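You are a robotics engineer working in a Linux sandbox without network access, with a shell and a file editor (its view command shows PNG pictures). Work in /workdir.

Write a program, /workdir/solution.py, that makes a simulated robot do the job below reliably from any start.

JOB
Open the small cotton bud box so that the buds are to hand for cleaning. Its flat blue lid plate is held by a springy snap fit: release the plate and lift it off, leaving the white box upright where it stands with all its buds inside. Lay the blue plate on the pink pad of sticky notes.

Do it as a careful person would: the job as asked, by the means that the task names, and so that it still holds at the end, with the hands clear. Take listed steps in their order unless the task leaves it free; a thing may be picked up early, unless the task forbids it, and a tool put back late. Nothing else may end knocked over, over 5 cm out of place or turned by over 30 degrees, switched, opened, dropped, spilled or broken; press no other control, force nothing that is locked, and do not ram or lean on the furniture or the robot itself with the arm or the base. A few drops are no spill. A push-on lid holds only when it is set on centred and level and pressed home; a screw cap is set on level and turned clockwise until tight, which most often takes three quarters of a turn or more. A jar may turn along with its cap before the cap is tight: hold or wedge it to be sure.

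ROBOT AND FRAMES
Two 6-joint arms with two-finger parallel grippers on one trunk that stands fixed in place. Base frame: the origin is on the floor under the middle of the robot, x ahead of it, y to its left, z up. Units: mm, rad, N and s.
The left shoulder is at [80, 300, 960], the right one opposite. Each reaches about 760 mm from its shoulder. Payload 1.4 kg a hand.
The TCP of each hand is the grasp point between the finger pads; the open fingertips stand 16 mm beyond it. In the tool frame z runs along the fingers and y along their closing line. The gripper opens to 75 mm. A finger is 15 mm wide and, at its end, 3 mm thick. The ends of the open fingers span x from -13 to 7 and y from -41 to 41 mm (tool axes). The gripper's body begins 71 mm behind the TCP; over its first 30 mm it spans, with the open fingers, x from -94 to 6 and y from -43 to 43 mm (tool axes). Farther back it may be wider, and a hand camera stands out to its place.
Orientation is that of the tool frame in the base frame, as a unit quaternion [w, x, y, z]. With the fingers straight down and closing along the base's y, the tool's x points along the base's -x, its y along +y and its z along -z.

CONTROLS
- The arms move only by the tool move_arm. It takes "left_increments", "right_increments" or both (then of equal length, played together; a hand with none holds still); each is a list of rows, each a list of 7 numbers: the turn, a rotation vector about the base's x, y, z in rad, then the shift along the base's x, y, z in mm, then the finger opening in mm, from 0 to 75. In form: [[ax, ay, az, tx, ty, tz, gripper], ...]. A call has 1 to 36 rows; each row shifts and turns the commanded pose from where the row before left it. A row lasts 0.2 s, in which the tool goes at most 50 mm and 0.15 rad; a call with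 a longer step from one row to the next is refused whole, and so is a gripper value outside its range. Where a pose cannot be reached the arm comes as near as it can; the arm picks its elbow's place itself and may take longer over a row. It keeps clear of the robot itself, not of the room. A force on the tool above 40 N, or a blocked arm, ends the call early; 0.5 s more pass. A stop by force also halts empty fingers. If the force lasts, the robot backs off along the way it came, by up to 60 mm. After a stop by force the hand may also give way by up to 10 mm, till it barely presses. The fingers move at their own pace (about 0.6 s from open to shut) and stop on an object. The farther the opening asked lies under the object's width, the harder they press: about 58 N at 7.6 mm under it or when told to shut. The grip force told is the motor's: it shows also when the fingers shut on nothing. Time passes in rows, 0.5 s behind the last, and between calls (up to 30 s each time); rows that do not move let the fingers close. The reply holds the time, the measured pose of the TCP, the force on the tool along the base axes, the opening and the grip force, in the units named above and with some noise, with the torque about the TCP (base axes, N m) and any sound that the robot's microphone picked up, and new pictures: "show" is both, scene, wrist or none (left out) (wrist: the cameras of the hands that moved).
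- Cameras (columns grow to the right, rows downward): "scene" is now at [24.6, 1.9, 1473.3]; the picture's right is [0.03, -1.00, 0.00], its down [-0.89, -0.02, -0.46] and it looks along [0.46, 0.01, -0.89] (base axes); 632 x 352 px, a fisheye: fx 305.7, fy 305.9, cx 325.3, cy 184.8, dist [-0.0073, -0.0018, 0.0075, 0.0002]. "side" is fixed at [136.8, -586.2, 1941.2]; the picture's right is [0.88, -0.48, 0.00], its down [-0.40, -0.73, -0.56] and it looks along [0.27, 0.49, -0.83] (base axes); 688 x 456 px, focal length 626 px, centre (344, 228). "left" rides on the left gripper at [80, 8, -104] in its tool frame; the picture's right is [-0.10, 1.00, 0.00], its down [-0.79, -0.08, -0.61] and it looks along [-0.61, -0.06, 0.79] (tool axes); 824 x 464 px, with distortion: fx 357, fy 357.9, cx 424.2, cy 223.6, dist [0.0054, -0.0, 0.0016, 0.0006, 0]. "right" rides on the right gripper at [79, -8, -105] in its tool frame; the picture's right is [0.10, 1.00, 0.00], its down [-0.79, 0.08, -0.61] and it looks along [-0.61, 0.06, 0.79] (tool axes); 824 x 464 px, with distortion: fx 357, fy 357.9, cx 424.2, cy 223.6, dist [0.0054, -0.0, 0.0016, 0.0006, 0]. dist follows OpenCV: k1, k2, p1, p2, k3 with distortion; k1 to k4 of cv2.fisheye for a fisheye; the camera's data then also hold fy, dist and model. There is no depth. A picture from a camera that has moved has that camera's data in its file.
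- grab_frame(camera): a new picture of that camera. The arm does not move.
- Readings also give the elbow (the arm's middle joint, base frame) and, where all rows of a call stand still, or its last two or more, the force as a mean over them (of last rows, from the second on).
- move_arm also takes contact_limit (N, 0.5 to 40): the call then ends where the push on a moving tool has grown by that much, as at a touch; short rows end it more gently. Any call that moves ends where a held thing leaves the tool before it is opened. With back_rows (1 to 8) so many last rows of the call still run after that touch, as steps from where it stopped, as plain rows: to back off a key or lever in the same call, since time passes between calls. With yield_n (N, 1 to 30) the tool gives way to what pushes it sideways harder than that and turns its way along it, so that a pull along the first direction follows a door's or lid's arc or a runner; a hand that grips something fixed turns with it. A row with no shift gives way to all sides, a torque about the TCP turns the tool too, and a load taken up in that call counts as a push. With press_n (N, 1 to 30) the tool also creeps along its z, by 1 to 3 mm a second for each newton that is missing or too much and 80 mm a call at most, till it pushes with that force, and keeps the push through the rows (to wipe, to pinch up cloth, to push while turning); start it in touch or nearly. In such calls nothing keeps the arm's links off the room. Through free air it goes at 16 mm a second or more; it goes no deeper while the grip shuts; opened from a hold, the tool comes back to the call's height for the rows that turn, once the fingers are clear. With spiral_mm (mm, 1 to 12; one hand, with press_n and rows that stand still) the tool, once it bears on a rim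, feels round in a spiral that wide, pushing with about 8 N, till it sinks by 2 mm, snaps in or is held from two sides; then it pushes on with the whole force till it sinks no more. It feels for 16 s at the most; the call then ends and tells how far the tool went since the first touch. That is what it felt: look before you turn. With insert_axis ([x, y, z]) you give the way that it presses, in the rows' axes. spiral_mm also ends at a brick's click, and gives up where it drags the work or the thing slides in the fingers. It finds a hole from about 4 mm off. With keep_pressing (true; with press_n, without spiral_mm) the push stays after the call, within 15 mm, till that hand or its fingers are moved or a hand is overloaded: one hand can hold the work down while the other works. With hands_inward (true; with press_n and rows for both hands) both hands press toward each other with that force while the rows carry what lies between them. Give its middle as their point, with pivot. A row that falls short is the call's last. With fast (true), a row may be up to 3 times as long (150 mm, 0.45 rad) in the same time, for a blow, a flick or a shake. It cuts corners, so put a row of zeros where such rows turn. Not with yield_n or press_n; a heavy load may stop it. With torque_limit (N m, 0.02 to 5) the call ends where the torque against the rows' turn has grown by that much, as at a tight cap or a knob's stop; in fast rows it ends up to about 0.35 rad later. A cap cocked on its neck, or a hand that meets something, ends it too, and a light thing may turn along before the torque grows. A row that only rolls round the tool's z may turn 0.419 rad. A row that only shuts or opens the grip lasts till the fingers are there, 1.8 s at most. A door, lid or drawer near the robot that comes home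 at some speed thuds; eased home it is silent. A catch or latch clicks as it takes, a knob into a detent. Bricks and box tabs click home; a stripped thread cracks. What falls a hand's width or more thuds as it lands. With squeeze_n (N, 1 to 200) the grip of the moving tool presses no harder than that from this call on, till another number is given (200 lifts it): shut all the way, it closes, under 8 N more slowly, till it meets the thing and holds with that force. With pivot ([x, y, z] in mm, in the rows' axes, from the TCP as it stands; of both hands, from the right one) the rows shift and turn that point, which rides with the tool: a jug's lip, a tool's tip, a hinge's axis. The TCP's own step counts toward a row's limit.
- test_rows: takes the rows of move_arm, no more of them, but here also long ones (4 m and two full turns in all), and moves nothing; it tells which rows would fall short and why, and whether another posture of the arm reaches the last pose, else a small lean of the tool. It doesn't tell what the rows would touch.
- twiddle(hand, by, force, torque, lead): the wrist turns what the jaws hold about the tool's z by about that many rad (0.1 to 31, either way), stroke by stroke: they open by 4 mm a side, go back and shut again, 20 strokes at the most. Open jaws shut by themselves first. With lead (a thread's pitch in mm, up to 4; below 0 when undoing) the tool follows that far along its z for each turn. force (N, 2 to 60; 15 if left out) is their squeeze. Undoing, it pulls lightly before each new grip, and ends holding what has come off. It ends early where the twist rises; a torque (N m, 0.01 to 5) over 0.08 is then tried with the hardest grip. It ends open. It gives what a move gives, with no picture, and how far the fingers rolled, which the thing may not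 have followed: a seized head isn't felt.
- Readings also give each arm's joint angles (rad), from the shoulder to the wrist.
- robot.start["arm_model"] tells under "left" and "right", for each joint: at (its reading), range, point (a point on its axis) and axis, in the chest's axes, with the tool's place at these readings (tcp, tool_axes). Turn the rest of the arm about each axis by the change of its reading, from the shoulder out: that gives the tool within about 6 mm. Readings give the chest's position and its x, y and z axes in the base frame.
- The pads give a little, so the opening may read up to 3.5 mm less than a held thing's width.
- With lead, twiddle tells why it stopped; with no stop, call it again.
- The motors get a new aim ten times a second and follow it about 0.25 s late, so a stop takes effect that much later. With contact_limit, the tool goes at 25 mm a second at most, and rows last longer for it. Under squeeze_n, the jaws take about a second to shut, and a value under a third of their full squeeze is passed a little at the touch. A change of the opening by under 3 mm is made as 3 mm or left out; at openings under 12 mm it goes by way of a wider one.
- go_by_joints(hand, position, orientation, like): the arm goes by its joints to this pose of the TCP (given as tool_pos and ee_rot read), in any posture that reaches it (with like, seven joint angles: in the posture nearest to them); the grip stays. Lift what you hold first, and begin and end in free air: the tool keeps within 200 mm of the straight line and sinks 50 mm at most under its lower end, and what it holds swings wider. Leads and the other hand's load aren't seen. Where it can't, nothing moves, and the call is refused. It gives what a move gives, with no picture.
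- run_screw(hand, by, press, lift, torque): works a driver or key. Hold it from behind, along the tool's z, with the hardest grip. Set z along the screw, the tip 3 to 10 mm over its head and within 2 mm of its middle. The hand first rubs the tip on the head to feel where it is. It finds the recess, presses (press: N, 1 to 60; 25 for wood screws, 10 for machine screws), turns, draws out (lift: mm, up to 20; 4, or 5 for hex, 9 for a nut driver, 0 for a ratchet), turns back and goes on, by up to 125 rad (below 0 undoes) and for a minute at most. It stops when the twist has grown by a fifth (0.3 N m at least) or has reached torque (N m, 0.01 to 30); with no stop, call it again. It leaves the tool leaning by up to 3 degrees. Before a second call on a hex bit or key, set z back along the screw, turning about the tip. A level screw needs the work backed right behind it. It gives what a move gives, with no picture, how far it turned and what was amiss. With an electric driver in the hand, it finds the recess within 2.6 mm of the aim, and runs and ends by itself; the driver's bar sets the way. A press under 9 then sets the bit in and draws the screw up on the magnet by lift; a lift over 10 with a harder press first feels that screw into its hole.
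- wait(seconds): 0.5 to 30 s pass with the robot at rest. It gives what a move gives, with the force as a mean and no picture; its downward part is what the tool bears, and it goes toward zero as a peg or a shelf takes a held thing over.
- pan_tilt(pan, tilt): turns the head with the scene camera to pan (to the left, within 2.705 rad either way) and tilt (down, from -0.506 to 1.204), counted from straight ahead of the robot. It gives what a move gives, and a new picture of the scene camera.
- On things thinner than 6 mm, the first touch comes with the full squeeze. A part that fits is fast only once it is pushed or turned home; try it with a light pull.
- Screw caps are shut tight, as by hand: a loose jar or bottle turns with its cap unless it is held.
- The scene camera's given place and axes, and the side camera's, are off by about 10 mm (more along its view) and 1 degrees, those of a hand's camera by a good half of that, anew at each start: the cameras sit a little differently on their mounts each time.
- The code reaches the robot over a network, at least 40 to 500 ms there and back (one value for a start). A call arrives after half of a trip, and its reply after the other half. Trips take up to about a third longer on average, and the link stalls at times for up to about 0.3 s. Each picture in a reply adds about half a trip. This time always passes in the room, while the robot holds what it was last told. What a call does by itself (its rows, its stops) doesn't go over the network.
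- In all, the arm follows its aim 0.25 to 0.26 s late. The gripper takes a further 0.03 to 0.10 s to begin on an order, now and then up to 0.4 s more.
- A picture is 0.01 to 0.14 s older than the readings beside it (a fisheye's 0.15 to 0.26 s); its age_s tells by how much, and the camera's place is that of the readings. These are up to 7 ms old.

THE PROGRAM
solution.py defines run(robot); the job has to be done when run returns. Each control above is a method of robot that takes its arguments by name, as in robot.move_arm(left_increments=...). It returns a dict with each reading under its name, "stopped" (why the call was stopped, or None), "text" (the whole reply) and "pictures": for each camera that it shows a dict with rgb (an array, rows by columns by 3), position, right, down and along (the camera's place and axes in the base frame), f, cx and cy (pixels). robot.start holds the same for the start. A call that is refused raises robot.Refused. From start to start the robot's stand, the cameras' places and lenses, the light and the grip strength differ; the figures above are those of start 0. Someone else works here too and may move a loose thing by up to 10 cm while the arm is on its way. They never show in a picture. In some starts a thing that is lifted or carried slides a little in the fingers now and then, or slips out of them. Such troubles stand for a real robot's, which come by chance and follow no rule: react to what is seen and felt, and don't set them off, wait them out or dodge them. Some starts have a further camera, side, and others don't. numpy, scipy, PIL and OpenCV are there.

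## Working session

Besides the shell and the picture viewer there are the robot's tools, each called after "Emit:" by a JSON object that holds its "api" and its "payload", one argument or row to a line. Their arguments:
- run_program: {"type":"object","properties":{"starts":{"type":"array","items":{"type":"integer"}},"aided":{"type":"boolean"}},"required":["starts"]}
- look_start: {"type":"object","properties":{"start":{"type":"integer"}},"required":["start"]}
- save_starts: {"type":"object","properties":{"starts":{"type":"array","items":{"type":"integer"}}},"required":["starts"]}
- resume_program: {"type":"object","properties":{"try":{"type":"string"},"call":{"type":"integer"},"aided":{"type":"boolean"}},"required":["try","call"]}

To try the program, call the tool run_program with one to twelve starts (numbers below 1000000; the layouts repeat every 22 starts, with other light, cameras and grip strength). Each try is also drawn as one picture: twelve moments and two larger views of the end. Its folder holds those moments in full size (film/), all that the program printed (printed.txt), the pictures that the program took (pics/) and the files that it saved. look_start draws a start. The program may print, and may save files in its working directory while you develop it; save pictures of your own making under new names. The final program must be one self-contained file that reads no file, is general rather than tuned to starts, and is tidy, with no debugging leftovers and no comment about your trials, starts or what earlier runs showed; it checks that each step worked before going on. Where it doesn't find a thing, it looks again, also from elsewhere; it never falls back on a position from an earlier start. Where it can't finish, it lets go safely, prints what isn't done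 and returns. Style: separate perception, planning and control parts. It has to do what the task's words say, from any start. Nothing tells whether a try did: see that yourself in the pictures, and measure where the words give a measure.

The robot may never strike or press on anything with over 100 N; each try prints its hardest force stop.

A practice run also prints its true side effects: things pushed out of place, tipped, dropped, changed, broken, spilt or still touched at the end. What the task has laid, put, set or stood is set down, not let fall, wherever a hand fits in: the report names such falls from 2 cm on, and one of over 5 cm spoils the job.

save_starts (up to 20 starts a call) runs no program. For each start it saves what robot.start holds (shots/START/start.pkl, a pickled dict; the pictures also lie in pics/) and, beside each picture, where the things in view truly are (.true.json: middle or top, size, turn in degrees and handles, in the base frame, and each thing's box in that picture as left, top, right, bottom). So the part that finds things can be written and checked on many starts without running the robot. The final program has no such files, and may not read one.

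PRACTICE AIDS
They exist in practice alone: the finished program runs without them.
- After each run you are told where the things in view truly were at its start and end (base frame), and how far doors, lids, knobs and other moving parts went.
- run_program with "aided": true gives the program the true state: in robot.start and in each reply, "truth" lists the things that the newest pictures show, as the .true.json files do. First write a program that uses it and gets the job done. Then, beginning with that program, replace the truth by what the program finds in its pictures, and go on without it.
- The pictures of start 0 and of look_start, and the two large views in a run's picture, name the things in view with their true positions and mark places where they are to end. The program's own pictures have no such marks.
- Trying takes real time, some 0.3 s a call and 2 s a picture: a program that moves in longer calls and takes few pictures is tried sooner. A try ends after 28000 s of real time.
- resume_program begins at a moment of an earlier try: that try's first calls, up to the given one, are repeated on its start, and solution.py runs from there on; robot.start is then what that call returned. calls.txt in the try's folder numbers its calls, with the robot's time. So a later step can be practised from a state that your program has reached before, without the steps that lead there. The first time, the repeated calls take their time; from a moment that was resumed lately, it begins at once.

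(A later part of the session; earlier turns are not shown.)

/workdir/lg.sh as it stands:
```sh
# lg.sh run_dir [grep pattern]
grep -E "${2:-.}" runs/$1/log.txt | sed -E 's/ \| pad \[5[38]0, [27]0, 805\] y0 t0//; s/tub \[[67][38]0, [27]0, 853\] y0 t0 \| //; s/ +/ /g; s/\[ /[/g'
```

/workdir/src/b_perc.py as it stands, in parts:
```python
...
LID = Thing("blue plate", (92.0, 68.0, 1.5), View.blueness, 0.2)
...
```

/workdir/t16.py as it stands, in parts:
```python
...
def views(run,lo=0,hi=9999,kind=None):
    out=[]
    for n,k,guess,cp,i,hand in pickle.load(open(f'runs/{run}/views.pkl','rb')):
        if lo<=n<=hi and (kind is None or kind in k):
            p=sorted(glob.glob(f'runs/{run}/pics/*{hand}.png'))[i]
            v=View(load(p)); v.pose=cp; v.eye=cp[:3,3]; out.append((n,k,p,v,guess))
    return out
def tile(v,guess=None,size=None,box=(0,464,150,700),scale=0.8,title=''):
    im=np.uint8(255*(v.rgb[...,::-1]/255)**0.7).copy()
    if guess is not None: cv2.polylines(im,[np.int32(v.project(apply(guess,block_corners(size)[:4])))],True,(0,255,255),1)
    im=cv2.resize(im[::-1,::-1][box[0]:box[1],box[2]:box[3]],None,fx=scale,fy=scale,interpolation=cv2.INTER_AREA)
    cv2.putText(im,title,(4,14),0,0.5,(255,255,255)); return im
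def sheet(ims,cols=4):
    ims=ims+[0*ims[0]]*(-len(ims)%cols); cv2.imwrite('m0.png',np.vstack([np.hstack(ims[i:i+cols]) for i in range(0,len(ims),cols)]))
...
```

Emit:
{"api": "run_program", "payload": {
  "starts": [22,23,24,25,26,27,28,29,30,31,32,33]
}}

```text
start 22: the program ran to its end; ended at 145 s after 89 calls; force stops 0; side effects: none; picture: runs/046_start22/film.png
truly, at the start (base frame, mm): cotton bud box middle [680.0, 70.0, 921.0], turned 0.0 degrees; black USB plug middle [543.0, 243.0, 804.0], turned -59.0 degrees; black USB lead middle [568.0, 411.0, 802.0]; sticky notes middle [530.0, 70.0, 805.0], turned 0.0 degrees; second white USB plug middle [644.0, 489.0, 804.0], turned -23.0 degrees; inspection lamp switch middle [530.0, 590.0, 822.0], turned to 0.0 degrees (shut 0.0, open 14.0); white USB lead middle [524.0, 605.0, 809.0]; toner tub lid middle [680.0, 70.0, 907.0], turned 0.0 degrees; cotton bud box lid middle [680.0, 70.0, 932.0], turned 0.0 degrees; beige toner tub middle [680.0, 70.0, 853.0], turned 0.0 degrees; inspection lamp middle [600.0, 623.0, 955.0], turned 20.0 degrees; second black USB plug middle [786.0, 334.0, 804.0], turned -42.0 degrees; dark grey laptop middle [564.0, 280.0, 521.0], turned -90.0 degrees; black laptop lid middle [568.0, 242.0, 510.0], turned to -0.0 degrees (shut 0.0, open 135.0); black laptop middle [568.0, 242.0, 497.0], turned -91.0 degrees
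truly, at the end (base frame, mm): cotton bud box middle [683.0, 74.0, 921.0], turned 2.0 degrees; toner tub lid middle [680.0, 70.0, 907.0], turned 0.0 degrees; black USB plug middle [543.0, 243.0, 804.0], turned -59.0 degrees; beige toner tub middle [680.0, 70.0, 853.0], turned 0.0 degrees; cotton bud box lid middle [534.0, 69.0, 812.0], turned 0.0 degrees; sticky notes middle [530.0, 70.0, 805.0], turned 0.0 degrees; black USB lead middle [568.0, 411.0, 802.0]; second black USB plug middle [786.0, 334.0, 804.0], turned -42.0 degrees; pen pot middle [860.0, 250.0, 849.0], turned 0.0 degrees; second white USB plug middle [644.0, 489.0, 804.0], turned -23.0 degrees; inspection lamp middle [600.0, 623.0, 955.0], turned 20.0 degrees
truly, parts that move: inspection lamp switch turns from 0 (shut) to 14 (open) degrees: 0 at the start, 0 to 0 on the way, 0 at the end; black laptop lid turns from 0 (shut) to 135 (open) degrees: -0 at the start, -0 to -0 on the way, -0 at the end
Done: the box is open and its plate lies on the pad.

start 23: the program ran to its end; ended at 156 s after 105 calls; force stops 0; side effects: none; picture: runs/046_start23/film.png
truly, at the start (base frame, mm): cotton bud box middle [730.0, 20.0, 921.0], turned 0.0 degrees; black USB plug middle [593.0, 193.0, 804.0], turned -59.0 degrees; black USB lead middle [618.0, 361.0, 802.0]; inspection lamp switch middle [580.0, 540.0, 822.0], turned to 0.0 degrees (shut 0.0, open 14.0); white USB lead middle [574.0, 555.0, 809.0]; second white USB plug middle [694.0, 439.0, 804.0], turned -23.0 degrees; sticky notes middle [580.0, 20.0, 805.0], turned 0.0 degrees; inspection lamp middle [650.0, 573.0, 955.0], turned 20.0 degrees; dark grey laptop lid middle [715.0, 229.0, 627.0], turned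 to 92.0 degrees (shut 0.0, open 135.0); dark grey laptop middle [614.0, 230.0, 521.0], turned -90.0 degrees; toner tub lid middle [730.0, 20.0, 907.0], turned 0.0 degrees; cotton bud box lid middle [730.0, 20.0, 932.0], turned 0.0 degrees; beige toner tub middle [730.0, 20.0, 853.0], turned 0.0 degrees; second black USB plug middle [836.0, 284.0, 804.0], turned -42.0 degrees
truly, at the end (base frame, mm): cotton bud box middle [733.0, 26.0, 921.0], turned 5.0 degrees; black USB plug middle [593.0, 193.0, 804.0], turned -59.0 degrees; black USB lead middle [618.0, 361.0, 802.0]; toner tub lid middle [730.0, 20.0, 907.0], turned 0.0 degrees; cotton bud box lid middle [578.0, 27.0, 812.0], turned 0.0 degrees; sticky notes middle [581.0, 20.0, 805.0], turned 0.0 degrees; beige toner tub middle [730.0, 20.0, 853.0], turned 0.0 degrees; second white USB plug middle [694.0, 439.0, 804.0], turned -23.0 degrees; inspection lamp middle [650.0, 573.0, 955.0], turned 20.0 degrees; second black USB plug middle [836.0, 284.0, 804.0], turned -42.0 degrees; inspection lamp switch middle [580.0, 540.0, 822.0], turned to 0.0 degrees (shut 0.0, open 14.0); white USB lead middle [574.0, 555.0, 809.0]; pen pot middle [910.0, 200.0, 849.0], turned 0.0 degrees
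truly, parts that move: inspection lamp switch turns from 0 (shut) to 14 (open) degrees: 0 at the start, 0 to 0 on the way, 0 at the end; dark grey laptop lid turns from 0 (shut) to 135 (open) degrees: 92 at the start, 92 to 92 on the way, 92 at the end; black laptop lid turns from 0 (shut) to 135 (open) degrees: -0 at the start, -0 to -0 on the way, -0 at the end
Setback: the plate is not where it was.
Done: the box is open and its plate lies on the pad.

start 24: the program ran to its end; ended at 131 s after 90 calls; force stops 0; side effects: none; picture: runs/046_start24/film.png
truly, at the start (base frame, mm): cotton bud box middle [680.0, 20.0, 921.0], turned 0.0 degrees; black USB plug middle [543.0, 193.0, 804.0], turned -59.0 degrees; black USB lead middle [568.0, 361.0, 802.0]; inspection lamp switch middle [530.0, 540.0, 822.0], turned to 0.0 degrees (shut 0.0, open 14.0); second white USB plug middle [644.0, 439.0, 804.0], turned -23.0 degrees; white USB lead middle [524.0, 555.0, 809.0]; sticky notes middle [530.0, 20.0, 805.0], turned 0.0 degrees; inspection lamp middle [600.0, 573.0, 955.0], turned 20.0 degrees; second black USB plug middle [786.0, 284.0, 804.0], turned -42.0 degrees; toner tub lid middle [680.0, 20.0, 907.0], turned 0.0 degrees; cotton bud box lid middle [680.0, 20.0, 932.0], turned 0.0 degrees; beige toner tub middle [680.0, 20.0, 853.0], turned 0.0 degrees; dark grey laptop middle [564.0, 230.0, 521.0], turned -90.0 degrees; black laptop lid middle [568.0, 192.0, 510.0], turned to -0.0 degrees (shut 0.0, open 135.0); black laptop middle [568.0, 192.0, 497.0], turned -91.0 degrees
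truly, at the end (base frame, mm): cotton bud box middle [680.0, 22.0, 921.0], turned 0.0 degrees; black USB plug middle [543.0, 193.0, 804.0], turned -59.0 degrees; toner tub lid middle [680.0, 20.0, 907.0], turned 0.0 degrees; black USB lead middle [568.0, 361.0, 802.0]; beige toner tub middle [680.0, 20.0, 853.0], turned 0.0 degrees; cotton bud box lid middle [536.0, 14.0, 812.0], turned -1.0 degrees; sticky notes middle [530.0, 20.0, 805.0], turned 0.0 degrees; second black USB plug middle [786.0, 284.0, 804.0], turned -42.0 degrees; second white USB plug middle [644.0, 439.0, 804.0], turned -23.0 degrees; pen pot middle [860.0, 200.0, 849.0], turned 0.0 degrees; inspection lamp middle [600.0, 573.0, 955.0], turned 20.0 degrees; white USB lead middle [524.0, 555.0, 809.0]
truly, parts that move: inspection lamp switch turns from 0 (shut) to 14 (open) degrees: 0 at the start, 0 to 0 on the way, 0 at the end; black laptop lid turns from 0 (shut) to 135 (open) degrees: -0 at the start, -0 to -0 on the way, -0 at the end
Done: the box is open and its plate lies on the pad.

start 25: the program ran to its end; ended at 136 s after 94 calls; force stops 0; side effects: none; picture: runs/046_start25/film.png
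truly, at the start (base frame, mm): cotton bud box middle [680.0, 70.0, 921.0], turned 0.0 degrees; black USB plug middle [543.0, 243.0, 804.0], turned -59.0 degrees; black USB lead middle [568.0, 411.0, 802.0]; sticky notes middle [530.0, 70.0, 805.0], turned 0.0 degrees; second white USB plug middle [644.0, 489.0, 804.0], turned -23.0 degrees; white USB lead middle [524.0, 605.0, 809.0]; toner tub lid middle [680.0, 70.0, 907.0], turned 0.0 degrees; cotton bud box lid middle [680.0, 70.0, 932.0], turned 0.0 degrees; beige toner tub middle [680.0, 70.0, 853.0], turned 0.0 degrees; inspection lamp middle [600.0, 623.0, 955.0], turned 20.0 degrees; second black USB plug middle [786.0, 334.0, 804.0], turned -42.0 degrees; dark grey laptop middle [564.0, 280.0, 521.0], turned -90.0 degrees; black laptop lid middle [568.0, 242.0, 510.0], turned to -0.0 degrees (shut 0.0, open 135.0); black laptop middle [568.0, 242.0, 497.0], turned -91.0 degrees
truly, at the end (base frame, mm): cotton bud box middle [681.0, 74.0, 921.0], turned 2.0 degrees; toner tub lid middle [680.0, 71.0, 907.0], turned 0.0 degrees; black USB plug middle [543.0, 243.0, 804.0], turned -59.0 degrees; cotton bud box lid middle [535.0, 75.0, 812.0], turned 1.0 degrees; beige toner tub middle [680.0, 71.0, 853.0], turned 0.0 degrees; sticky notes middle [530.0, 70.0, 805.0], turned 0.0 degrees; black USB lead middle [568.0, 411.0, 802.0]; second black USB plug middle [786.0, 334.0, 804.0], turned -42.0 degrees; pen pot middle [860.0, 250.0, 849.0], turned 0.0 degrees; second white USB plug middle [644.0, 489.0, 804.0], turned -23.0 degrees; inspection lamp middle [600.0, 623.0, 955.0], turned 20.0 degrees
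truly, parts that move: black laptop lid turns from 0 (shut) to 135 (open) degrees: -0 at the start, -0 to -0 on the way, -0 at the end
Done: the box is open and its plate lies on the pad.

start 26: the program ran to its end; ended at 234 s after 172 calls; force stops 0; side effects: none; picture: runs/046_start26/film.png
truly, at the start (base frame, mm): cotton bud box middle [730.0, 20.0, 921.0], turned 0.0 degrees; black USB plug middle [593.0, 193.0, 804.0], turned -59.0 degrees; black USB lead middle [618.0, 361.0, 802.0]; inspection lamp switch middle [580.0, 540.0, 822.0], turned to 0.0 degrees (shut 0.0, open 14.0); white USB lead middle [574.0, 555.0, 809.0]; second white USB plug middle [694.0, 439.0, 804.0], turned -23.0 degrees; sticky notes middle [580.0, 20.0, 805.0], turned 0.0 degrees; inspection lamp middle [650.0, 573.0, 955.0], turned 20.0 degrees; dark grey laptop lid middle [715.0, 229.0, 627.0], turned to 92.0 degrees (shut 0.0, open 135.0); dark grey laptop middle [614.0, 230.0, 521.0], turned -90.0 degrees; toner tub lid middle [730.0, 20.0, 907.0], turned 0.0 degrees; cotton bud box lid middle [730.0, 20.0, 932.0], turned 0.0 degrees; beige toner tub middle [730.0, 20.0, 853.0], turned 0.0 degrees; second black USB plug middle [836.0, 284.0, 804.0], turned -42.0 degrees; black laptop lid middle [618.0, 192.0, 510.0], turned to -0.0 degrees (shut 0.0, open 135.0)
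truly, at the end (base frame, mm): cotton bud box middle [736.0, 30.0, 921.0], turned 2.0 degrees; black USB plug middle [593.0, 193.0, 804.0], turned -59.0 degrees; black USB lead middle [618.0, 361.0, 802.0]; toner tub lid middle [731.0, 20.0, 907.0], turned 0.0 degrees; sticky notes middle [580.0, 20.0, 805.0], turned 0.0 degrees; cotton bud box lid middle [584.0, 11.0, 812.0], turned -1.0 degrees; beige toner tub middle [731.0, 20.0, 853.0], turned 0.0 degrees; second white USB plug middle [694.0, 439.0, 804.0], turned -23.0 degrees; second black USB plug middle [836.0, 284.0, 804.0], turned -42.0 degrees; inspection lamp middle [650.0, 573.0, 955.0], turned 20.0 degrees; pen pot middle [910.0, 200.0, 849.0], turned 0.0 degrees; white USB lead middle [574.0, 555.0, 809.0]
truly, parts that move: inspection lamp switch turns from 0 (shut) to 14 (open) degrees: 0 at the start, 0 to 0 on the way, 0 at the end; dark grey laptop lid turns from 0 (shut) to 135 (open) degrees: 92 at the start, 92 to 92 on the way, 92 at the end; black laptop lid turns from 0 (shut) to 135 (open) degrees: -0 at the start, -0 to -0 on the way, -0 at the end
Setback: the snap fit does not let go.
Done: the box is open and its plate lies on the pad.

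start 27: the program ran to its end; ended at 132 s after 89 calls; force stops 0; side effects: none; picture: runs/046_start27/film.png
truly, at the start (base frame, mm): cotton bud box middle [680.0, 20.0, 921.0], turned 0.0 degrees; black USB plug middle [543.0, 193.0, 804.0], turned -59.0 degrees; black USB lead middle [568.0, 361.0, 802.0]; inspection lamp switch middle [530.0, 540.0, 822.0], turned to 0.0 degrees (shut 0.0, open 14.0); second white USB plug middle [644.0, 439.0, 804.0], turned -23.0 degrees; white USB lead middle [524.0, 555.0, 809.0]; sticky notes middle [530.0, 20.0, 805.0], turned 0.0 degrees; inspection lamp middle [600.0, 573.0, 955.0], turned 20.0 degrees; second black USB plug middle [786.0, 284.0, 804.0], turned -42.0 degrees; toner tub lid middle [680.0, 20.0, 907.0], turned 0.0 degrees; cotton bud box lid middle [680.0, 20.0, 932.0], turned 0.0 degrees; beige toner tub middle [680.0, 20.0, 853.0], turned 0.0 degrees; dark grey laptop middle [564.0, 230.0, 521.0], turned -90.0 degrees; black laptop lid middle [568.0, 192.0, 510.0], turned to -0.0 degrees (shut 0.0, open 135.0); black laptop middle [568.0, 192.0, 497.0], turned -91.0 degrees
truly, at the end (base frame, mm): cotton bud box middle [680.0, 22.0, 921.0], turned 0.0 degrees; black USB plug middle [543.0, 193.0, 804.0], turned -59.0 degrees; toner tub lid middle [679.0, 20.0, 907.0], turned 0.0 degrees; black USB lead middle [568.0, 361.0, 802.0]; cotton bud box lid middle [534.0, 22.0, 812.0], turned 1.0 degrees; beige toner tub middle [679.0, 20.0, 853.0], turned 0.0 degrees; sticky notes middle [530.0, 20.0, 805.0], turned 0.0 degrees; second white USB plug middle [644.0, 439.0, 804.0], turned -23.0 degrees; second black USB plug middle [786.0, 284.0, 804.0], turned -42.0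 degrees; inspection lamp middle [600.0, 573.0, 955.0], turned 20.0 degrees; pen pot middle [860.0, 200.0, 849.0], turned 0.0 degrees; inspection lamp switch middle [530.0, 540.0, 822.0], turned to 0.0 degrees (shut 0.0, open 14.0); white USB lead middle [524.0, 555.0, 809.0]
truly, parts that move: inspection lamp switch turns from 0 (shut) to 14 (open) degrees: 0 at the start, 0 to 0 on the way, 0 at the end; black laptop lid turns from 0 (shut) to 135 (open) degrees: -0 at the start, -0 to -0 on the way, -0 at the end
Done: the box is open and its plate lies on the pad.

start 28: the program ran to its end; ended at 113 s after 84 calls; force stops 0; side effects: none; picture: runs/046_start28/film.png
truly, at the start (base frame, mm): cotton bud box middle [680.0, 70.0, 921.0], turned 0.0 degrees; black USB plug middle [543.0, 243.0, 804.0], turned -59.0 degrees; black USB lead middle [568.0, 411.0, 802.0]; sticky notes middle [530.0, 70.0, 805.0], turned 0.0 degrees; second white USB plug middle [644.0, 489.0, 804.0], turned -23.0 degrees; white USB lead middle [524.0, 605.0, 809.0]; toner tub lid middle [680.0, 70.0, 907.0], turned 0.0 degrees; beige toner tub middle [680.0, 70.0, 853.0], turned 0.0 degrees; cotton bud box lid middle [680.0, 70.0, 932.0], turned 0.0 degrees; inspection lamp middle [600.0, 623.0, 955.0], turned 20.0 degrees; second black USB plug middle [786.0, 334.0, 804.0], turned -42.0 degrees; dark grey laptop middle [564.0, 280.0, 521.0], turned -90.0 degrees; black laptop lid middle [568.0, 242.0, 510.0], turned to -0.0 degrees (shut 0.0, open 135.0); black laptop middle [568.0, 242.0, 497.0], turned -91.0 degrees
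truly, at the end (base frame, mm): cotton bud box middle [683.0, 71.0, 921.0], turned 4.0 degrees; toner tub lid middle [680.0, 70.0, 907.0], turned 0.0 degrees; black USB plug middle [543.0, 243.0, 804.0], turned -59.0 degrees; cotton bud box lid middle [530.0, 73.0, 812.0], turned 0.0 degrees; beige toner tub middle [680.0, 70.0, 853.0], turned 0.0 degrees; sticky notes middle [532.0, 72.0, 805.0], turned -3.0 degrees; black USB lead middle [568.0, 411.0, 802.0]; second black USB plug middle [786.0, 334.0, 804.0], turned -42.0 degrees; pen pot middle [860.0, 250.0, 849.0], turned 0.0 degrees; second white USB plug middle [644.0, 489.0, 804.0], turned -23.0 degrees; inspection lamp middle [600.0, 623.0, 955.0], turned 20.0 degrees
truly, parts that move: black laptop lid turns from 0 (shut) to 135 (open) degrees: -0 at the start, -0 to -0 on the way, -0 at the end
Done: the box is open and its plate lies on the pad.

start 29: the program ran to its end; ended at 132 s after 86 calls; force stops 0; side effects: none; picture: runs/046_start29/film.png
truly, at the start (base frame, mm): cotton bud box middle [730.0, 20.0, 921.0], turned 0.0 degrees; black USB plug middle [593.0, 193.0, 804.0], turned -59.0 degrees; black USB lead middle [618.0, 361.0, 802.0]; inspection lamp switch middle [580.0, 540.0, 822.0], turned to 0.0 degrees (shut 0.0, open 14.0); white USB lead middle [574.0, 555.0, 809.0]; second white USB plug middle [694.0, 439.0, 804.0], turned -23.0 degrees; sticky notes middle [580.0, 20.0, 805.0], turned 0.0 degrees; inspection lamp middle [650.0, 573.0, 955.0], turned 20.0 degrees; dark grey laptop lid middle [715.0, 229.0, 627.0], turned to 92.0 degrees (shut 0.0, open 135.0); dark grey laptop middle [614.0, 230.0, 521.0], turned -90.0 degrees; toner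 tub lid middle [730.0, 20.0, 907.0], turned 0.0 degrees; beige toner tub middle [730.0, 20.0, 853.0], turned 0.0 degrees; cotton bud box lid middle [730.0, 20.0, 932.0], turned 0.0 degrees; second black USB plug middle [836.0, 284.0, 804.0], turned -42.0 degrees; black laptop lid middle [618.0, 192.0, 510.0], turned to -0.0 degrees (shut 0.0, open 135.0)
truly, at the end (base frame, mm): cotton bud box middle [731.0, 23.0, 921.0], turned 0.0 degrees; black USB plug middle [593.0, 193.0, 804.0], turned -59.0 degrees; black USB lead middle [618.0, 361.0, 802.0]; toner tub lid middle [731.0, 20.0, 907.0], turned 0.0 degrees; cotton bud box lid middle [585.0, 24.0, 812.0], turned 0.0 degrees; sticky notes middle [580.0, 20.0, 805.0], turned 0.0 degrees; beige toner tub middle [731.0, 20.0, 853.0], turned 0.0 degrees; second white USB plug middle [694.0, 439.0, 804.0], turned -23.0 degrees; inspection lamp middle [650.0, 573.0, 955.0], turned 20.0 degrees; second black USB plug middle [836.0, 284.0, 804.0], turned -42.0 degrees; inspection lamp switch middle [580.0, 540.0, 822.0], turned to 0.0 degrees (shut 0.0, open 14.0); white USB lead middle [574.0, 555.0, 809.0]; pen pot middle [910.0, 200.0, 849.0], turned 0.0 degrees
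truly, parts that move: inspection lamp switch turns from 0 (shut) to 14 (open) degrees: 0 at the start, 0 to 0 on the way, 0 at the end; dark grey laptop lid turns from 0 (shut) to 135 (open) degrees: 92 at the start, 92 to 92 on the way, 92 at the end; black laptop lid turns from 0 (shut) to 135 (open) degrees: -0 at the start, -0 to -0 on the way, -0 at the end
Done: the box is open and its plate lies on the pad.

start 30: the program ran to its end; ended at 141 s after 93 calls; force stops 0; side effects: none; picture: runs/046_start30/film.png
truly, at the start (base frame, mm): cotton bud box middle [680.0, 20.0, 921.0], turned 0.0 degrees; black USB plug middle [543.0, 193.0, 804.0], turned -59.0 degrees; black USB lead middle [568.0, 361.0, 802.0]; inspection lamp switch middle [530.0, 540.0, 822.0], turned to 0.0 degrees (shut 0.0, open 14.0); second white USB plug middle [644.0, 439.0, 804.0], turned -23.0 degrees; white USB lead middle [524.0, 555.0, 809.0]; sticky notes middle [530.0, 20.0, 805.0], turned 0.0 degrees; inspection lamp middle [600.0, 573.0, 955.0], turned 20.0 degrees; second black USB plug middle [786.0, 284.0, 804.0], turned -42.0 degrees; toner tub lid middle [680.0, 20.0, 907.0], turned 0.0 degrees; beige toner tub middle [680.0, 20.0, 853.0], turned 0.0 degrees; cotton bud box lid middle [680.0, 20.0, 932.0], turned 0.0 degrees; dark grey laptop middle [564.0, 230.0, 521.0], turned -90.0 degrees; black laptop lid middle [568.0, 192.0, 510.0], turned to -0.0 degrees (shut 0.0, open 135.0); black laptop middle [568.0, 192.0, 497.0], turned -91.0 degrees
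truly, at the end (base frame, mm): cotton bud box middle [681.0, 23.0, 921.0], turned -1.0 degrees; black USB plug middle [543.0, 193.0, 804.0], turned -59.0 degrees; toner tub lid middle [680.0, 20.0, 907.0], turned 0.0 degrees; black USB lead middle [568.0, 361.0, 802.0]; cotton bud box lid middle [531.0, 20.0, 812.0], turned -1.0 degrees; beige toner tub middle [680.0, 20.0, 853.0], turned 0.0 degrees; sticky notes middle [534.0, 21.0, 805.0], turned -3.0 degrees; second white USB plug middle [644.0, 439.0, 804.0], turned -23.0 degrees; second black USB plug middle [786.0, 284.0, 804.0], turned -42.0 degrees; inspection lamp middle [600.0, 573.0, 955.0], turned 20.0 degrees; pen pot middle [860.0, 200.0, 849.0], turned 0.0 degrees; inspection lamp switch middle [530.0, 540.0, 822.0], turned to 0.0 degrees (shut 0.0, open 14.0); white USB lead middle [524.0, 555.0, 809.0]
truly, parts that move: inspection lamp switch turns from 0 (shut) to 14 (open) degrees: 0 at the start, 0 to 0 on the way, 0 at the end; black laptop lid turns from 0 (shut) to 135 (open) degrees: -0 at the start, -0 to -0 on the way, -0 at the end
Done: the box is open and its plate lies on the pad.

start 31: the program ran to its end; ended at 121 s after 84 calls; force stops 0; side effects: none; picture: runs/046_start31/film.png
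truly, at the start (base frame, mm): cotton bud box middle [680.0, 70.0, 921.0], turned 0.0 degrees; black USB plug middle [543.0, 243.0, 804.0], turned -59.0 degrees; black USB lead middle [568.0, 411.0, 802.0]; sticky notes middle [530.0, 70.0, 805.0], turned 0.0 degrees; second white USB plug middle [644.0, 489.0, 804.0], turned -23.0 degrees; inspection lamp switch middle [530.0, 590.0, 822.0], turned to 0.0 degrees (shut 0.0, open 14.0); white USB lead middle [524.0, 605.0, 809.0]; inspection lamp middle [600.0, 623.0, 955.0], turned 20.0 degrees; toner tub lid middle [680.0, 70.0, 907.0], turned 0.0 degrees; cotton bud box lid middle [680.0, 70.0, 932.0], turned 0.0 degrees; beige toner tub middle [680.0, 70.0, 853.0], turned 0.0 degrees; second black USB plug middle [786.0, 334.0, 804.0], turned -42.0 degrees; dark grey laptop middle [564.0, 280.0, 521.0], turned -90.0 degrees; black laptop lid middle [568.0, 242.0, 510.0], turned to -0.0 degrees (shut 0.0, open 135.0); black laptop middle [568.0, 242.0, 497.0], turned -91.0 degrees
truly, at the end (base frame, mm): cotton bud box middle [681.0, 75.0, 921.0], turned 2.0 degrees; toner tub lid middle [679.0, 71.0, 907.0], turned 0.0 degrees; black USB plug middle [543.0, 243.0, 804.0], turned -59.0 degrees; cotton bud box lid middle [537.0, 74.0, 812.0], turned 2.0 degrees; beige toner tub middle [679.0, 71.0, 853.0], turned 0.0 degrees; sticky notes middle [530.0, 70.0, 805.0], turned 0.0 degrees; black USB lead middle [568.0, 411.0, 802.0]; second black USB plug middle [786.0, 334.0, 804.0], turned -42.0 degrees; pen pot middle [860.0, 250.0, 849.0], turned 0.0 degrees; second white USB plug middle [644.0, 489.0, 804.0], turned -23.0 degrees; inspection lamp middle [600.0, 623.0, 955.0], turned 20.0 degrees
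truly, parts that move: inspection lamp switch turns from 0 (shut) to 14 (open) degrees: 0 at the start, 0 to 0 on the way, 0 at the end; black laptop lid turns from 0 (shut) to 135 (open) degrees: -0 at the start, -0 to -0 on the way, -0 at the end
Done: the box is open and its plate lies on the pad.

start 32: the program ran to its end; ended at 119 s after 83 calls; force stops 0; side effects: none; picture: runs/046_start32/film.png
truly, at the start (base frame, mm): cotton bud box middle [730.0, 20.0, 921.0], turned 0.0 degrees; black USB plug middle [593.0, 193.0, 804.0], turned -59.0 degrees; black USB lead middle [618.0, 361.0, 802.0]; inspection lamp switch middle [580.0, 540.0, 822.0], turned to 0.0 degrees (shut 0.0, open 14.0); white USB lead middle [574.0, 555.0, 809.0]; second white USB plug middle [694.0, 439.0, 804.0], turned -23.0 degrees; sticky notes middle [580.0, 20.0, 805.0], turned 0.0 degrees; inspection lamp middle [650.0, 573.0, 955.0], turned 20.0 degrees; dark grey laptop lid middle [715.0, 229.0, 627.0], turned to 92.0 degrees (shut 0.0, open 135.0); dark grey laptop middle [614.0, 230.0, 521.0], turned -90.0 degrees; toner tub lid middle [730.0, 20.0, 907.0], turned 0.0 degrees; beige toner tub middle [730.0, 20.0, 853.0], turned 0.0 degrees; cotton bud box lid middle [730.0, 20.0, 932.0], turned 0.0 degrees; second black USB plug middle [836.0, 284.0, 804.0], turned -42.0 degrees; black laptop lid middle [618.0, 192.0, 510.0], turned to -0.0 degrees (shut 0.0, open 135.0)
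truly, at the end (base frame, mm): cotton bud box middle [731.0, 19.0, 921.0], turned 1.0 degrees; black USB plug middle [593.0, 193.0, 804.0], turned -59.0 degrees; black USB lead middle [618.0, 361.0, 802.0]; toner tub lid middle [730.0, 20.0, 907.0], turned 0.0 degrees; cotton bud box lid middle [584.0, 17.0, 812.0], turned 0.0 degrees; sticky notes middle [580.0, 20.0, 805.0], turned 0.0 degrees; beige toner tub middle [730.0, 20.0, 853.0], turned 0.0 degrees; second white USB plug middle [694.0, 439.0, 804.0], turned -23.0 degrees; inspection lamp middle [650.0, 573.0, 955.0], turned 20.0 degrees; second black USB plug middle [836.0, 284.0, 804.0], turned -42.0 degrees; white USB lead middle [574.0, 555.0, 809.0]; pen pot middle [910.0, 200.0, 849.0], turned 0.0 degrees
truly, parts that move: inspection lamp switch turns from 0 (shut) to 14 (open) degrees: 0 at the start, 0 to 0 on the way, 0 at the end; dark grey laptop lid turns from 0 (shut) to 135 (open) degrees: 92 at the start, 92 to 92 on the way, 92 at the end; black laptop lid turns from 0 (shut) to 135 (open) degrees: -0 at the start, -0 to -0 on the way, -0 at the end
Done: the box is open and its plate lies on the pad.

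start 33: the program ran to its end; ended at 150 s after 86 calls; force stops 0; side effects: none; picture: runs/046_start33/film.png
truly, at the start (base frame, mm): cotton bud box middle [680.0, 20.0, 921.0], turned 0.0 degrees; black USB plug middle [543.0, 193.0, 804.0], turned -59.0 degrees; black USB lead middle [568.0, 361.0, 802.0]; inspection lamp switch middle [530.0, 540.0, 822.0], turned to 0.0 degrees (shut 0.0, open 14.0); second white USB plug middle [644.0, 439.0, 804.0], turned -23.0 degrees; white USB lead middle [524.0, 555.0, 809.0]; sticky notes middle [530.0, 20.0, 805.0], turned 0.0 degrees; inspection lamp middle [600.0, 573.0, 955.0], turned 20.0 degrees; second black USB plug middle [786.0, 284.0, 804.0], turned -42.0 degrees; toner tub lid middle [680.0, 20.0, 907.0], turned 0.0 degrees; cotton bud box lid middle [680.0, 20.0, 932.0], turned 0.0 degrees; beige toner tub middle [680.0, 20.0, 853.0], turned 0.0 degrees; dark grey laptop middle [564.0, 230.0, 521.0], turned -90.0 degrees; black laptop lid middle [568.0, 192.0, 510.0], turned to -0.0 degrees (shut 0.0, open 135.0); black laptop middle [568.0, 192.0, 497.0], turned -91.0 degrees
truly, at the end (base frame, mm): cotton bud box middle [683.0, 23.0, 921.0], turned 3.0 degrees; black USB plug middle [543.0, 193.0, 804.0], turned -59.0 degrees; toner tub lid middle [680.0, 20.0, 907.0], turned 0.0 degrees; black USB lead middle [568.0, 361.0, 802.0]; cotton bud box lid middle [534.0, 18.0, 812.0], turned 1.0 degrees; beige toner tub middle [680.0, 20.0, 853.0], turned 0.0 degrees; sticky notes middle [530.0, 20.0, 805.0], turned 0.0 degrees; second white USB plug middle [644.0, 439.0, 804.0], turned -23.0 degrees; second black USB plug middle [786.0, 284.0, 804.0], turned -42.0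 degrees; inspection lamp middle [600.0, 573.0, 955.0], turned 20.0 degrees; pen pot middle [860.0, 200.0, 849.0], turned 0.0 degrees; white USB lead middle [524.0, 555.0, 809.0]
truly, parts that move: inspection lamp switch turns from 0 (shut) to 14 (open) degrees: 0 at the start, 0 to 0 on the way, 0 at the end; black laptop lid turns from 0 (shut) to 135 (open) degrees: -0 at the start, -0 to -0 on the way, -0 at the end
Done: the box is open and its plate lies on the pad.
```

```bash
cd /workdir && sh lg.sh 046_start23 | grep -B14 -A12 '!!' | cut -c1-170 | head -60; echo ------; sh lg.sh 046_start26 | sed -n '/sight_with_prier/,/!! pry/p' | cut -c1-150 | grep -v bear | head -60
```

```text
 grip right 5 -> 6.0 g0.1 #42 t59 tip [739.3 -14.8 923. ] 
 grip right 9 -> 9.8 g0.1 #43 t61 tip [738.7 -14.9 922.1] 
 heard: pop
 grip right 13 -> 12.9 g0.6 #44 t62 tip [737.3 -11.5 924.9] 
 grip right 20 -> 19.8 g0.1 #45 t63 tip [736.6 -11.1 928.1] 
 bear right tip [737.5 -11.3 928.8] cmd [-5.5 8.3 -0.7] [0.1 -0.2 1.4] 
 bear left tip [699.2 19.4 901.2] cmd [-1. -1.6 -3.1] [0.5 0.7 -0.3] 
 bear right tip [738.5 -12.4 928.6] cmd [-1. 1.2 -0.6] [-0. 0.1 0.3] 
== ease #48 t68 
== pry #48 t68 
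 grip left 75.0 -> 75.0 g0.1 #49 t69 tip [699.3 19.9 901.1] 
== release #50 t71 
 edge #52 t73 moved [1.2 5.7 6.4] roll -9.8 tip [-67.4 -7. 12.7] [16.3 2.7 8.8]
 edge #55 t77 None
 !! take_from_box: the plate is not where it was
== withdraw #58 t85 
 grip left 75.0 -> 75.0 g0.0 #59 t86 tip [701.6 28.5 926.1] 
== withdraw #62 t92 
 spot blue plate [697.3 18.8 975.7] [0. 0. 2.8]
 grip left 75.0 -> 75.0 g0.1 #66 t96 tip [571.4 229. 1071.5] 
 locate blue plate #68 t99 [742.9 43.5 927.6] [-1.6 0.1 9.1] moved [46.8 22.4 -48.2] tip [-229.4 0.2 122.2]
 locate blue plate #70 t101 [741.6 37.6 914.7] [-1.4 1. 9.2] moved [-2.3 -5.3 -13.1] tip [-113.8 5.9 62.3]
 edge #72 t104 moved [3.9 -9.1 12.3] roll -4.1 tip [-75.2 13.2 3.9] [17.2 1.1 4.1]
 edge #75 t109 moved [-1.3 -1.6 -1.4] roll -4.1 tip [-40.8 2.7 4.6] [15.9 0.4 0.3]
 edge #78 t113 moved [-0.1 -0.2 0. ] roll -4.1 tip [-40. -0.8 3.7] [15.8 -0.2 -0. ]
 slide [10.8 0.8 -13.9] -> [716.7 21. 925.1]
 grip left 58.0 -> 67.1 g15.1 #80 t118 tip [718.6 21. 925.2] 
------
== sight_with_prier #20 t24 
 locate blue plate #22 t27 [735.4 -4.5 949.3] [-4. -1.6 -3.3] moved [-1.6 -25.6 12. ] tip [-175.6 11.4 71.8]
 -> [733.6 0.6 943. ] skew left [4.1 1.5 0.1]
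 locate blue plate #24 t28 [734.7 9.2 949.1] [0.9 -0.7 -3.4] moved [0.6 8.7 6.1] tip [-117.6 -8.2 56.6]
 -> [734. 8.3 947.7] skew left [3.2 2.2 0. ]
 edge #26 t31 moved [-7.6 6.5 7.1] roll 1.9 tip [-64.8 -5.6 -7.7] [9.2 -0.3 -1.7]
 edge #29 t35 moved [-0.6 0.1 -0.4] roll 1.8 tip [-52.1 -0.4 -22.7] [9.2 -0.1 0.1]
 slide [9.6 -0.5 -1.8] -> [685.4 18. 931.3]
 edge #31 t36 moved [0.2 0.9 0. ] roll 1.8 tip [-41.2 -1.4 -23.1] [9.2 -0.1 0.1]
 grip left 58.0 -> 66.0 g13.5 #32 t43 tip [685.6 17.9 930.9] 
 grip left 55.0 -> 65.3 g58.0 #33 t44 tip [685.6 18. 931. ] 
== grip_walls #33 t44 
== brace #39 t54 
 grip right 5 -> 6.0 g0.1 #40 t55 tip [735.8 -12.2 928.2] 
 grip right 9 -> 8.1 g0.0 #41 t56 tip [735.8 -12.5 926.3] 
 grip right 13 -> 12.7 g0.1 #42 t57 tip [735.8 -12.8 928.3] 
 grip right 17 -> 15.9 g0.1 #43 t58 tip [735.9 -12.8 929.2] 
 grip right 21 -> 20.7 g0.1 #44 t59 tip [735.8 -12.9 932. ] 
== ease #47 t63 
 grip right 0 -> 0.0 g44.2 #49 t66 tip [734.5 -32. 929. ] 
== brace #54 t73 
 grip right 5 -> 6.0 g0.1 #55 t74 tip [732.8 -8.6 928.8] 
 grip right 9 -> 9.9 g0.1 #56 t75 tip [732.8 -8.9 928.4] 
 grip right 13 -> 12.0 g0.1 #57 t76 tip [732.6 -8.9 929.1] 
 grip right 17 -> 16.1 g0.2 #58 t77 tip [732.3 -8.5 931.1] 
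 grip right 21 -> 20.0 g0.1 #59 t78 tip [732.3 -7.9 932.9] 
== ease #62 t82 
 grip right 0 -> 0.0 g44.4 #64 t85 tip [733.5 -29.9 929.3] 
== brace #69 t92 
 grip right 5 -> 6.0 g0.1 #70 t93 tip [729.9 -5.6 928.4] 
 grip right 9 -> 9.7 g0.1 #71 t94 tip [730.5 -5.6 929.4] 
 grip right 13 -> 11.7 g0.1 #72 t96 tip [730.3 -5.8 930.6] 
 grip right 17 -> 15.9 g0.0 #73 t97 tip [730.3 -6. 931.7] 
 grip right 21 -> 19.8 g0.1 #74 t98 tip [730.5 -5.9 933.6] 
== ease #77 t102 
 grip right 0 -> 0.0 g44.4 #79 t105 tip [734.3 -32.7 929.2] 
 !! pry: the snap fit does not let go
== sight_with_prier #99 t133 
 locate blue plate #101 t135 [739.3 5.3 942.1] [-0.7 0.6 -0.3] moved [-4.3 -20. 4.4] tip [-176.4 14.2 71.4]
 -> [740. 6.2 943.7] skew left [3.9 1.6 0. ]
 locate blue plate #103 t137 [741.2 14.3 948.9] [0.5 -0.6 -0.2] moved [1.2 8.1 5.1] tip [-116.4 -7.4 49.3]
 -> [740.7 13.9 947.6] skew left [3.5 2.2 0. ]
 edge #105 t140 moved [-7.2 7. 6.5] roll 2.2 tip [-65. -6.4 -0.6] [8.8 -0.2 -2.5]
 edge #108 t143 moved [-1.1 -0. -0.4] roll 1.9 tip [-50.8 0.6 -23.4] [9.3 -0.1 0.4]
 slide [8.3 0. -1.1] -> [690.4 22.3 930.6]
 edge #110 t145 moved [0.2 0.6 -0. ] roll 1.9 tip [-42.2 -0.2 -23.1] [9.2 -0. 0.4]
 heard: pop
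 grip left 58.0 -> 65.8 g15.0 #111 t147 tip [691.1 22.4 930.7] 
 grip left 55.0 -> 65.1 g55.0 #112 t149 tip [691.1 22.3 930.7] 
== grip_walls #112 t149 
== brace #118 t158 
 grip right 5 -> 6.0 g0.0 #119 t160 tip [742.7 -6.4 930.2] 
 grip right 16 -> 15.9 g0.1 #120 t161 tip [742.1 -6.2 932.1] 
== ease #123 t165 
== pry #123 t165 
 grip left 75.0 -> 75.0 g0.0 #124 t166 tip [690.6 20. 932.6] 
== release #125 t168 
 edge #127 t170 moved [3. 2.1 7.6] roll -5.1 tip [-68.3 -2.9 12.4] [16. 2.1 7.4]
 edge #130 t174 moved [1.2 2.8 -4. ] roll -4.8 tip [-41.1 -4.9 8.5] [15.3 -0.3 -0.6]
 edge #133 t177 moved [-1.7 0.1 1.4] roll -4.9 tip [-41. 0.7 -3.4] [16.1 -0.1 0.1]
```

View /workdir/runs/046_start26/film.png

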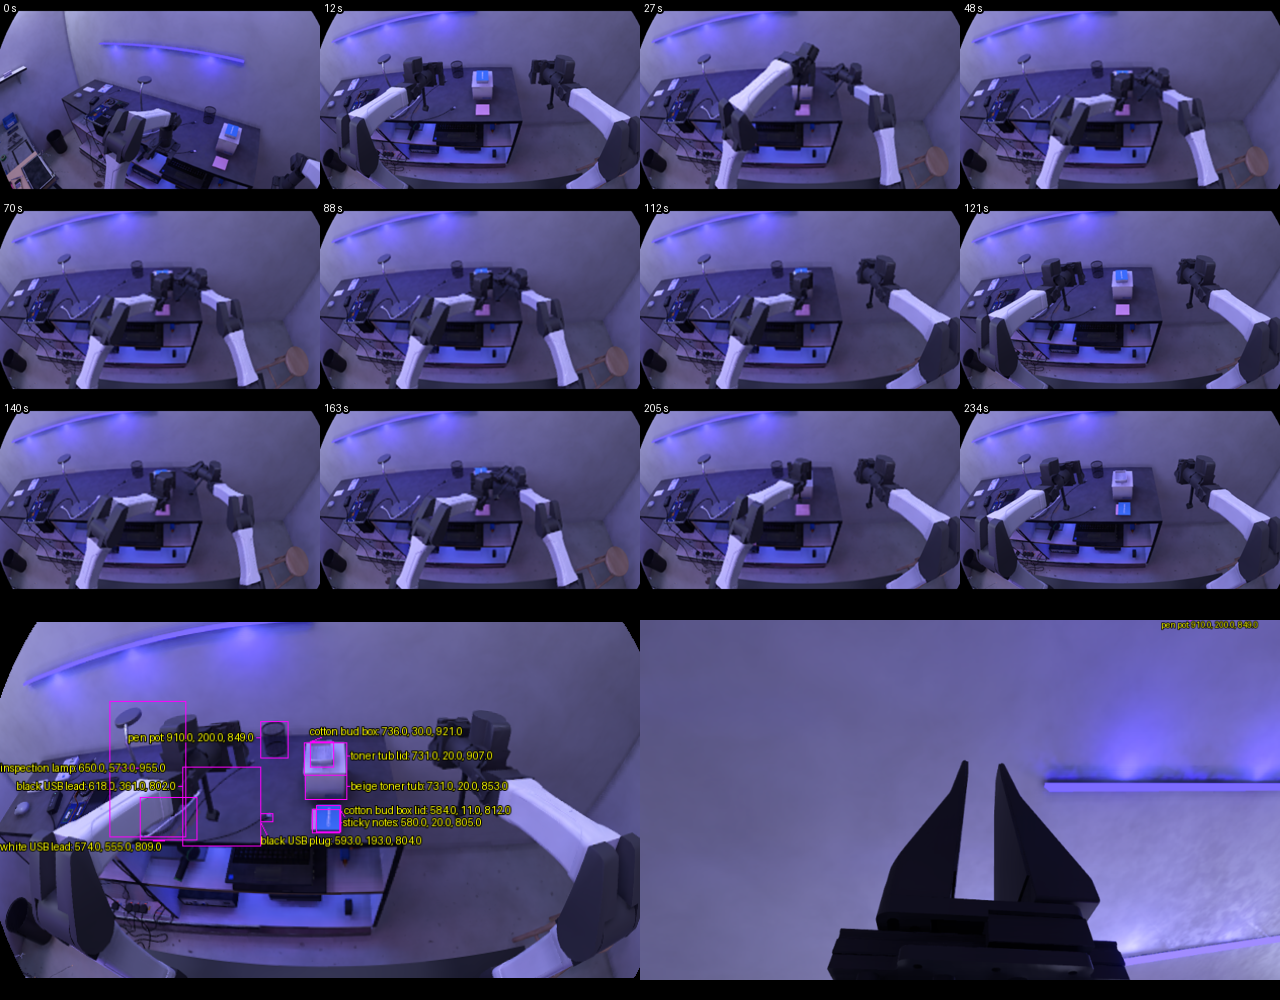

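```bash
cd /workdir && python - <<'E'
from t16 import *
V=views('046_start23',50,80)+views('046_start26',15,33)+views('046_start26',90,112)
sheet([tile(v,g,LID.size,box=(130,400,230,590),scale=0.7,title=f'{p[9:16]} #{n}') for n,k,p,v,g in V if 'pad' not in k][:20],5)
E
sh lg.sh 046_start26 | sed -n '1,/== grip_walls/p' | cut -c1-150 | head -14; sh lg.sh 046_start26 | grep bear | head -8;  sh lg.sh 046_start26 | sed -n '/!! pry/,/sight_with_prier/p' | cut -c1-150
```

```text
 shift [-1. 4.8 5.5]
 shift [-0.8 -6.6 -3.1]
== raise_arms #6 t9 
== withdraw #6 t9 
 grip left 75.0 -> 75.0 g0.0 #7 t10 tip [573.4 225.8 1063.8] 
== withdraw #7 t10 
 spot blue plate [721.9 14.7 963.2] [0. 0. 2.5]
 spot pink pad [597.2 14.5 817. ] [0. 0. 0.1]
 grip left 75.0 -> 75.0 g0.1 #14 t16 tip [573.2 225.4 1063.2] 
 grip right 0 -> 0.0 g44.3 #15 t17 tip [572.7 -227.8 1064.9] 
 locate blue plate #17 t20 [737.8 24.5 938.9] [-0.2 -1.1 0.1] moved [16.3 9.1 -24.4] tip [-130.7 -23.4 111.9]
 -> [735.6 24.8 936.4] skew right [0.2 1.1 0. ]
 pry angles [2. 46. 74.]
 locate blue plate #19 t22 [738. 21.2 937.9] [0.1 -0.5 -1.2] moved [2.4 -3.6 1.5] tip [-57.8 -19.1 53.8]
 bear right tip [734.5 -11.1 922.5] cmd [-4.3 6.5 2.2] [0.1 -0.2 1.1] 
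 bear left tip [683.8 13.2 929.3] cmd [-16.6 -5.7 -50.1] [4.7 7. -2.8] 
 bear right tip [734. -10. 922.4] cmd [-8.7 13.3 2.7] [0.1 0. 2.1] 
 bear right tip [735.1 -11. 933.1] cmd [-3.6 5.9 -0.7] [0.1 0.1 0.9] 
 bear left tip [685.1 16.3 931.7] cmd [-0.9 -1.3 -4.5] [0.3 0.5 -0.4] 
 bear right tip [735.8 -12.4 934.3] cmd [-0.4 1.2 -1.2] [0.1 0.3 -0.1] 
 bear right tip [733.6 -10.2 924.3] cmd [-5.3 8.8 0.6] [0.2 0. 1.2] 
 bear left tip [683.7 12.7 928.7] cmd [-18.7 -13.5 -48.5] [4. 6.8 -4.1] 
 !! pry: the snap fit does not let go
 !! release: the snap fit does not let go
== withdraw #82 t112 
 grip left 75.0 -> 75.0 g0.0 #83 t113 tip [689. 21.1 938.5] 
== withdraw #86 t119 
 spot blue plate [720.4 21.1 967.7] [0. 0. -0.2]
 spot pink pad [597.2 14.5 817. ] [0. 0. 0.1]
 grip left 75.0 -> 75.0 g0.0 #93 t124 tip [574.4 226.6 1069.3] 
 grip right 0 -> 0.0 g44.9 #94 t125 tip [573. -226.5 1073.4] 
 locate blue plate #96 t129 [739. 28.5 936. ] [-0.2 0.5 3.1] moved [18.6 7.6 -31.7] tip [-135.6 -11.5 118.7]
 -> [740.1 29. 937.3] skew right [0.2 1.1 0. ]
 pry angles [2. 42. 70.]
 locate blue plate #98 t131 [743.4 25.7 938.3] [0.2 -0.5 2. ] moved [3.1 -3.5 1. ] tip [-56.8 -18.6 56.3]
 -> [742.9 25.5 937.7] skew right [0. 1.6 -0. ]
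 pry angles [2. 42. 70.]
== sight_with_prier #99 t133 
```

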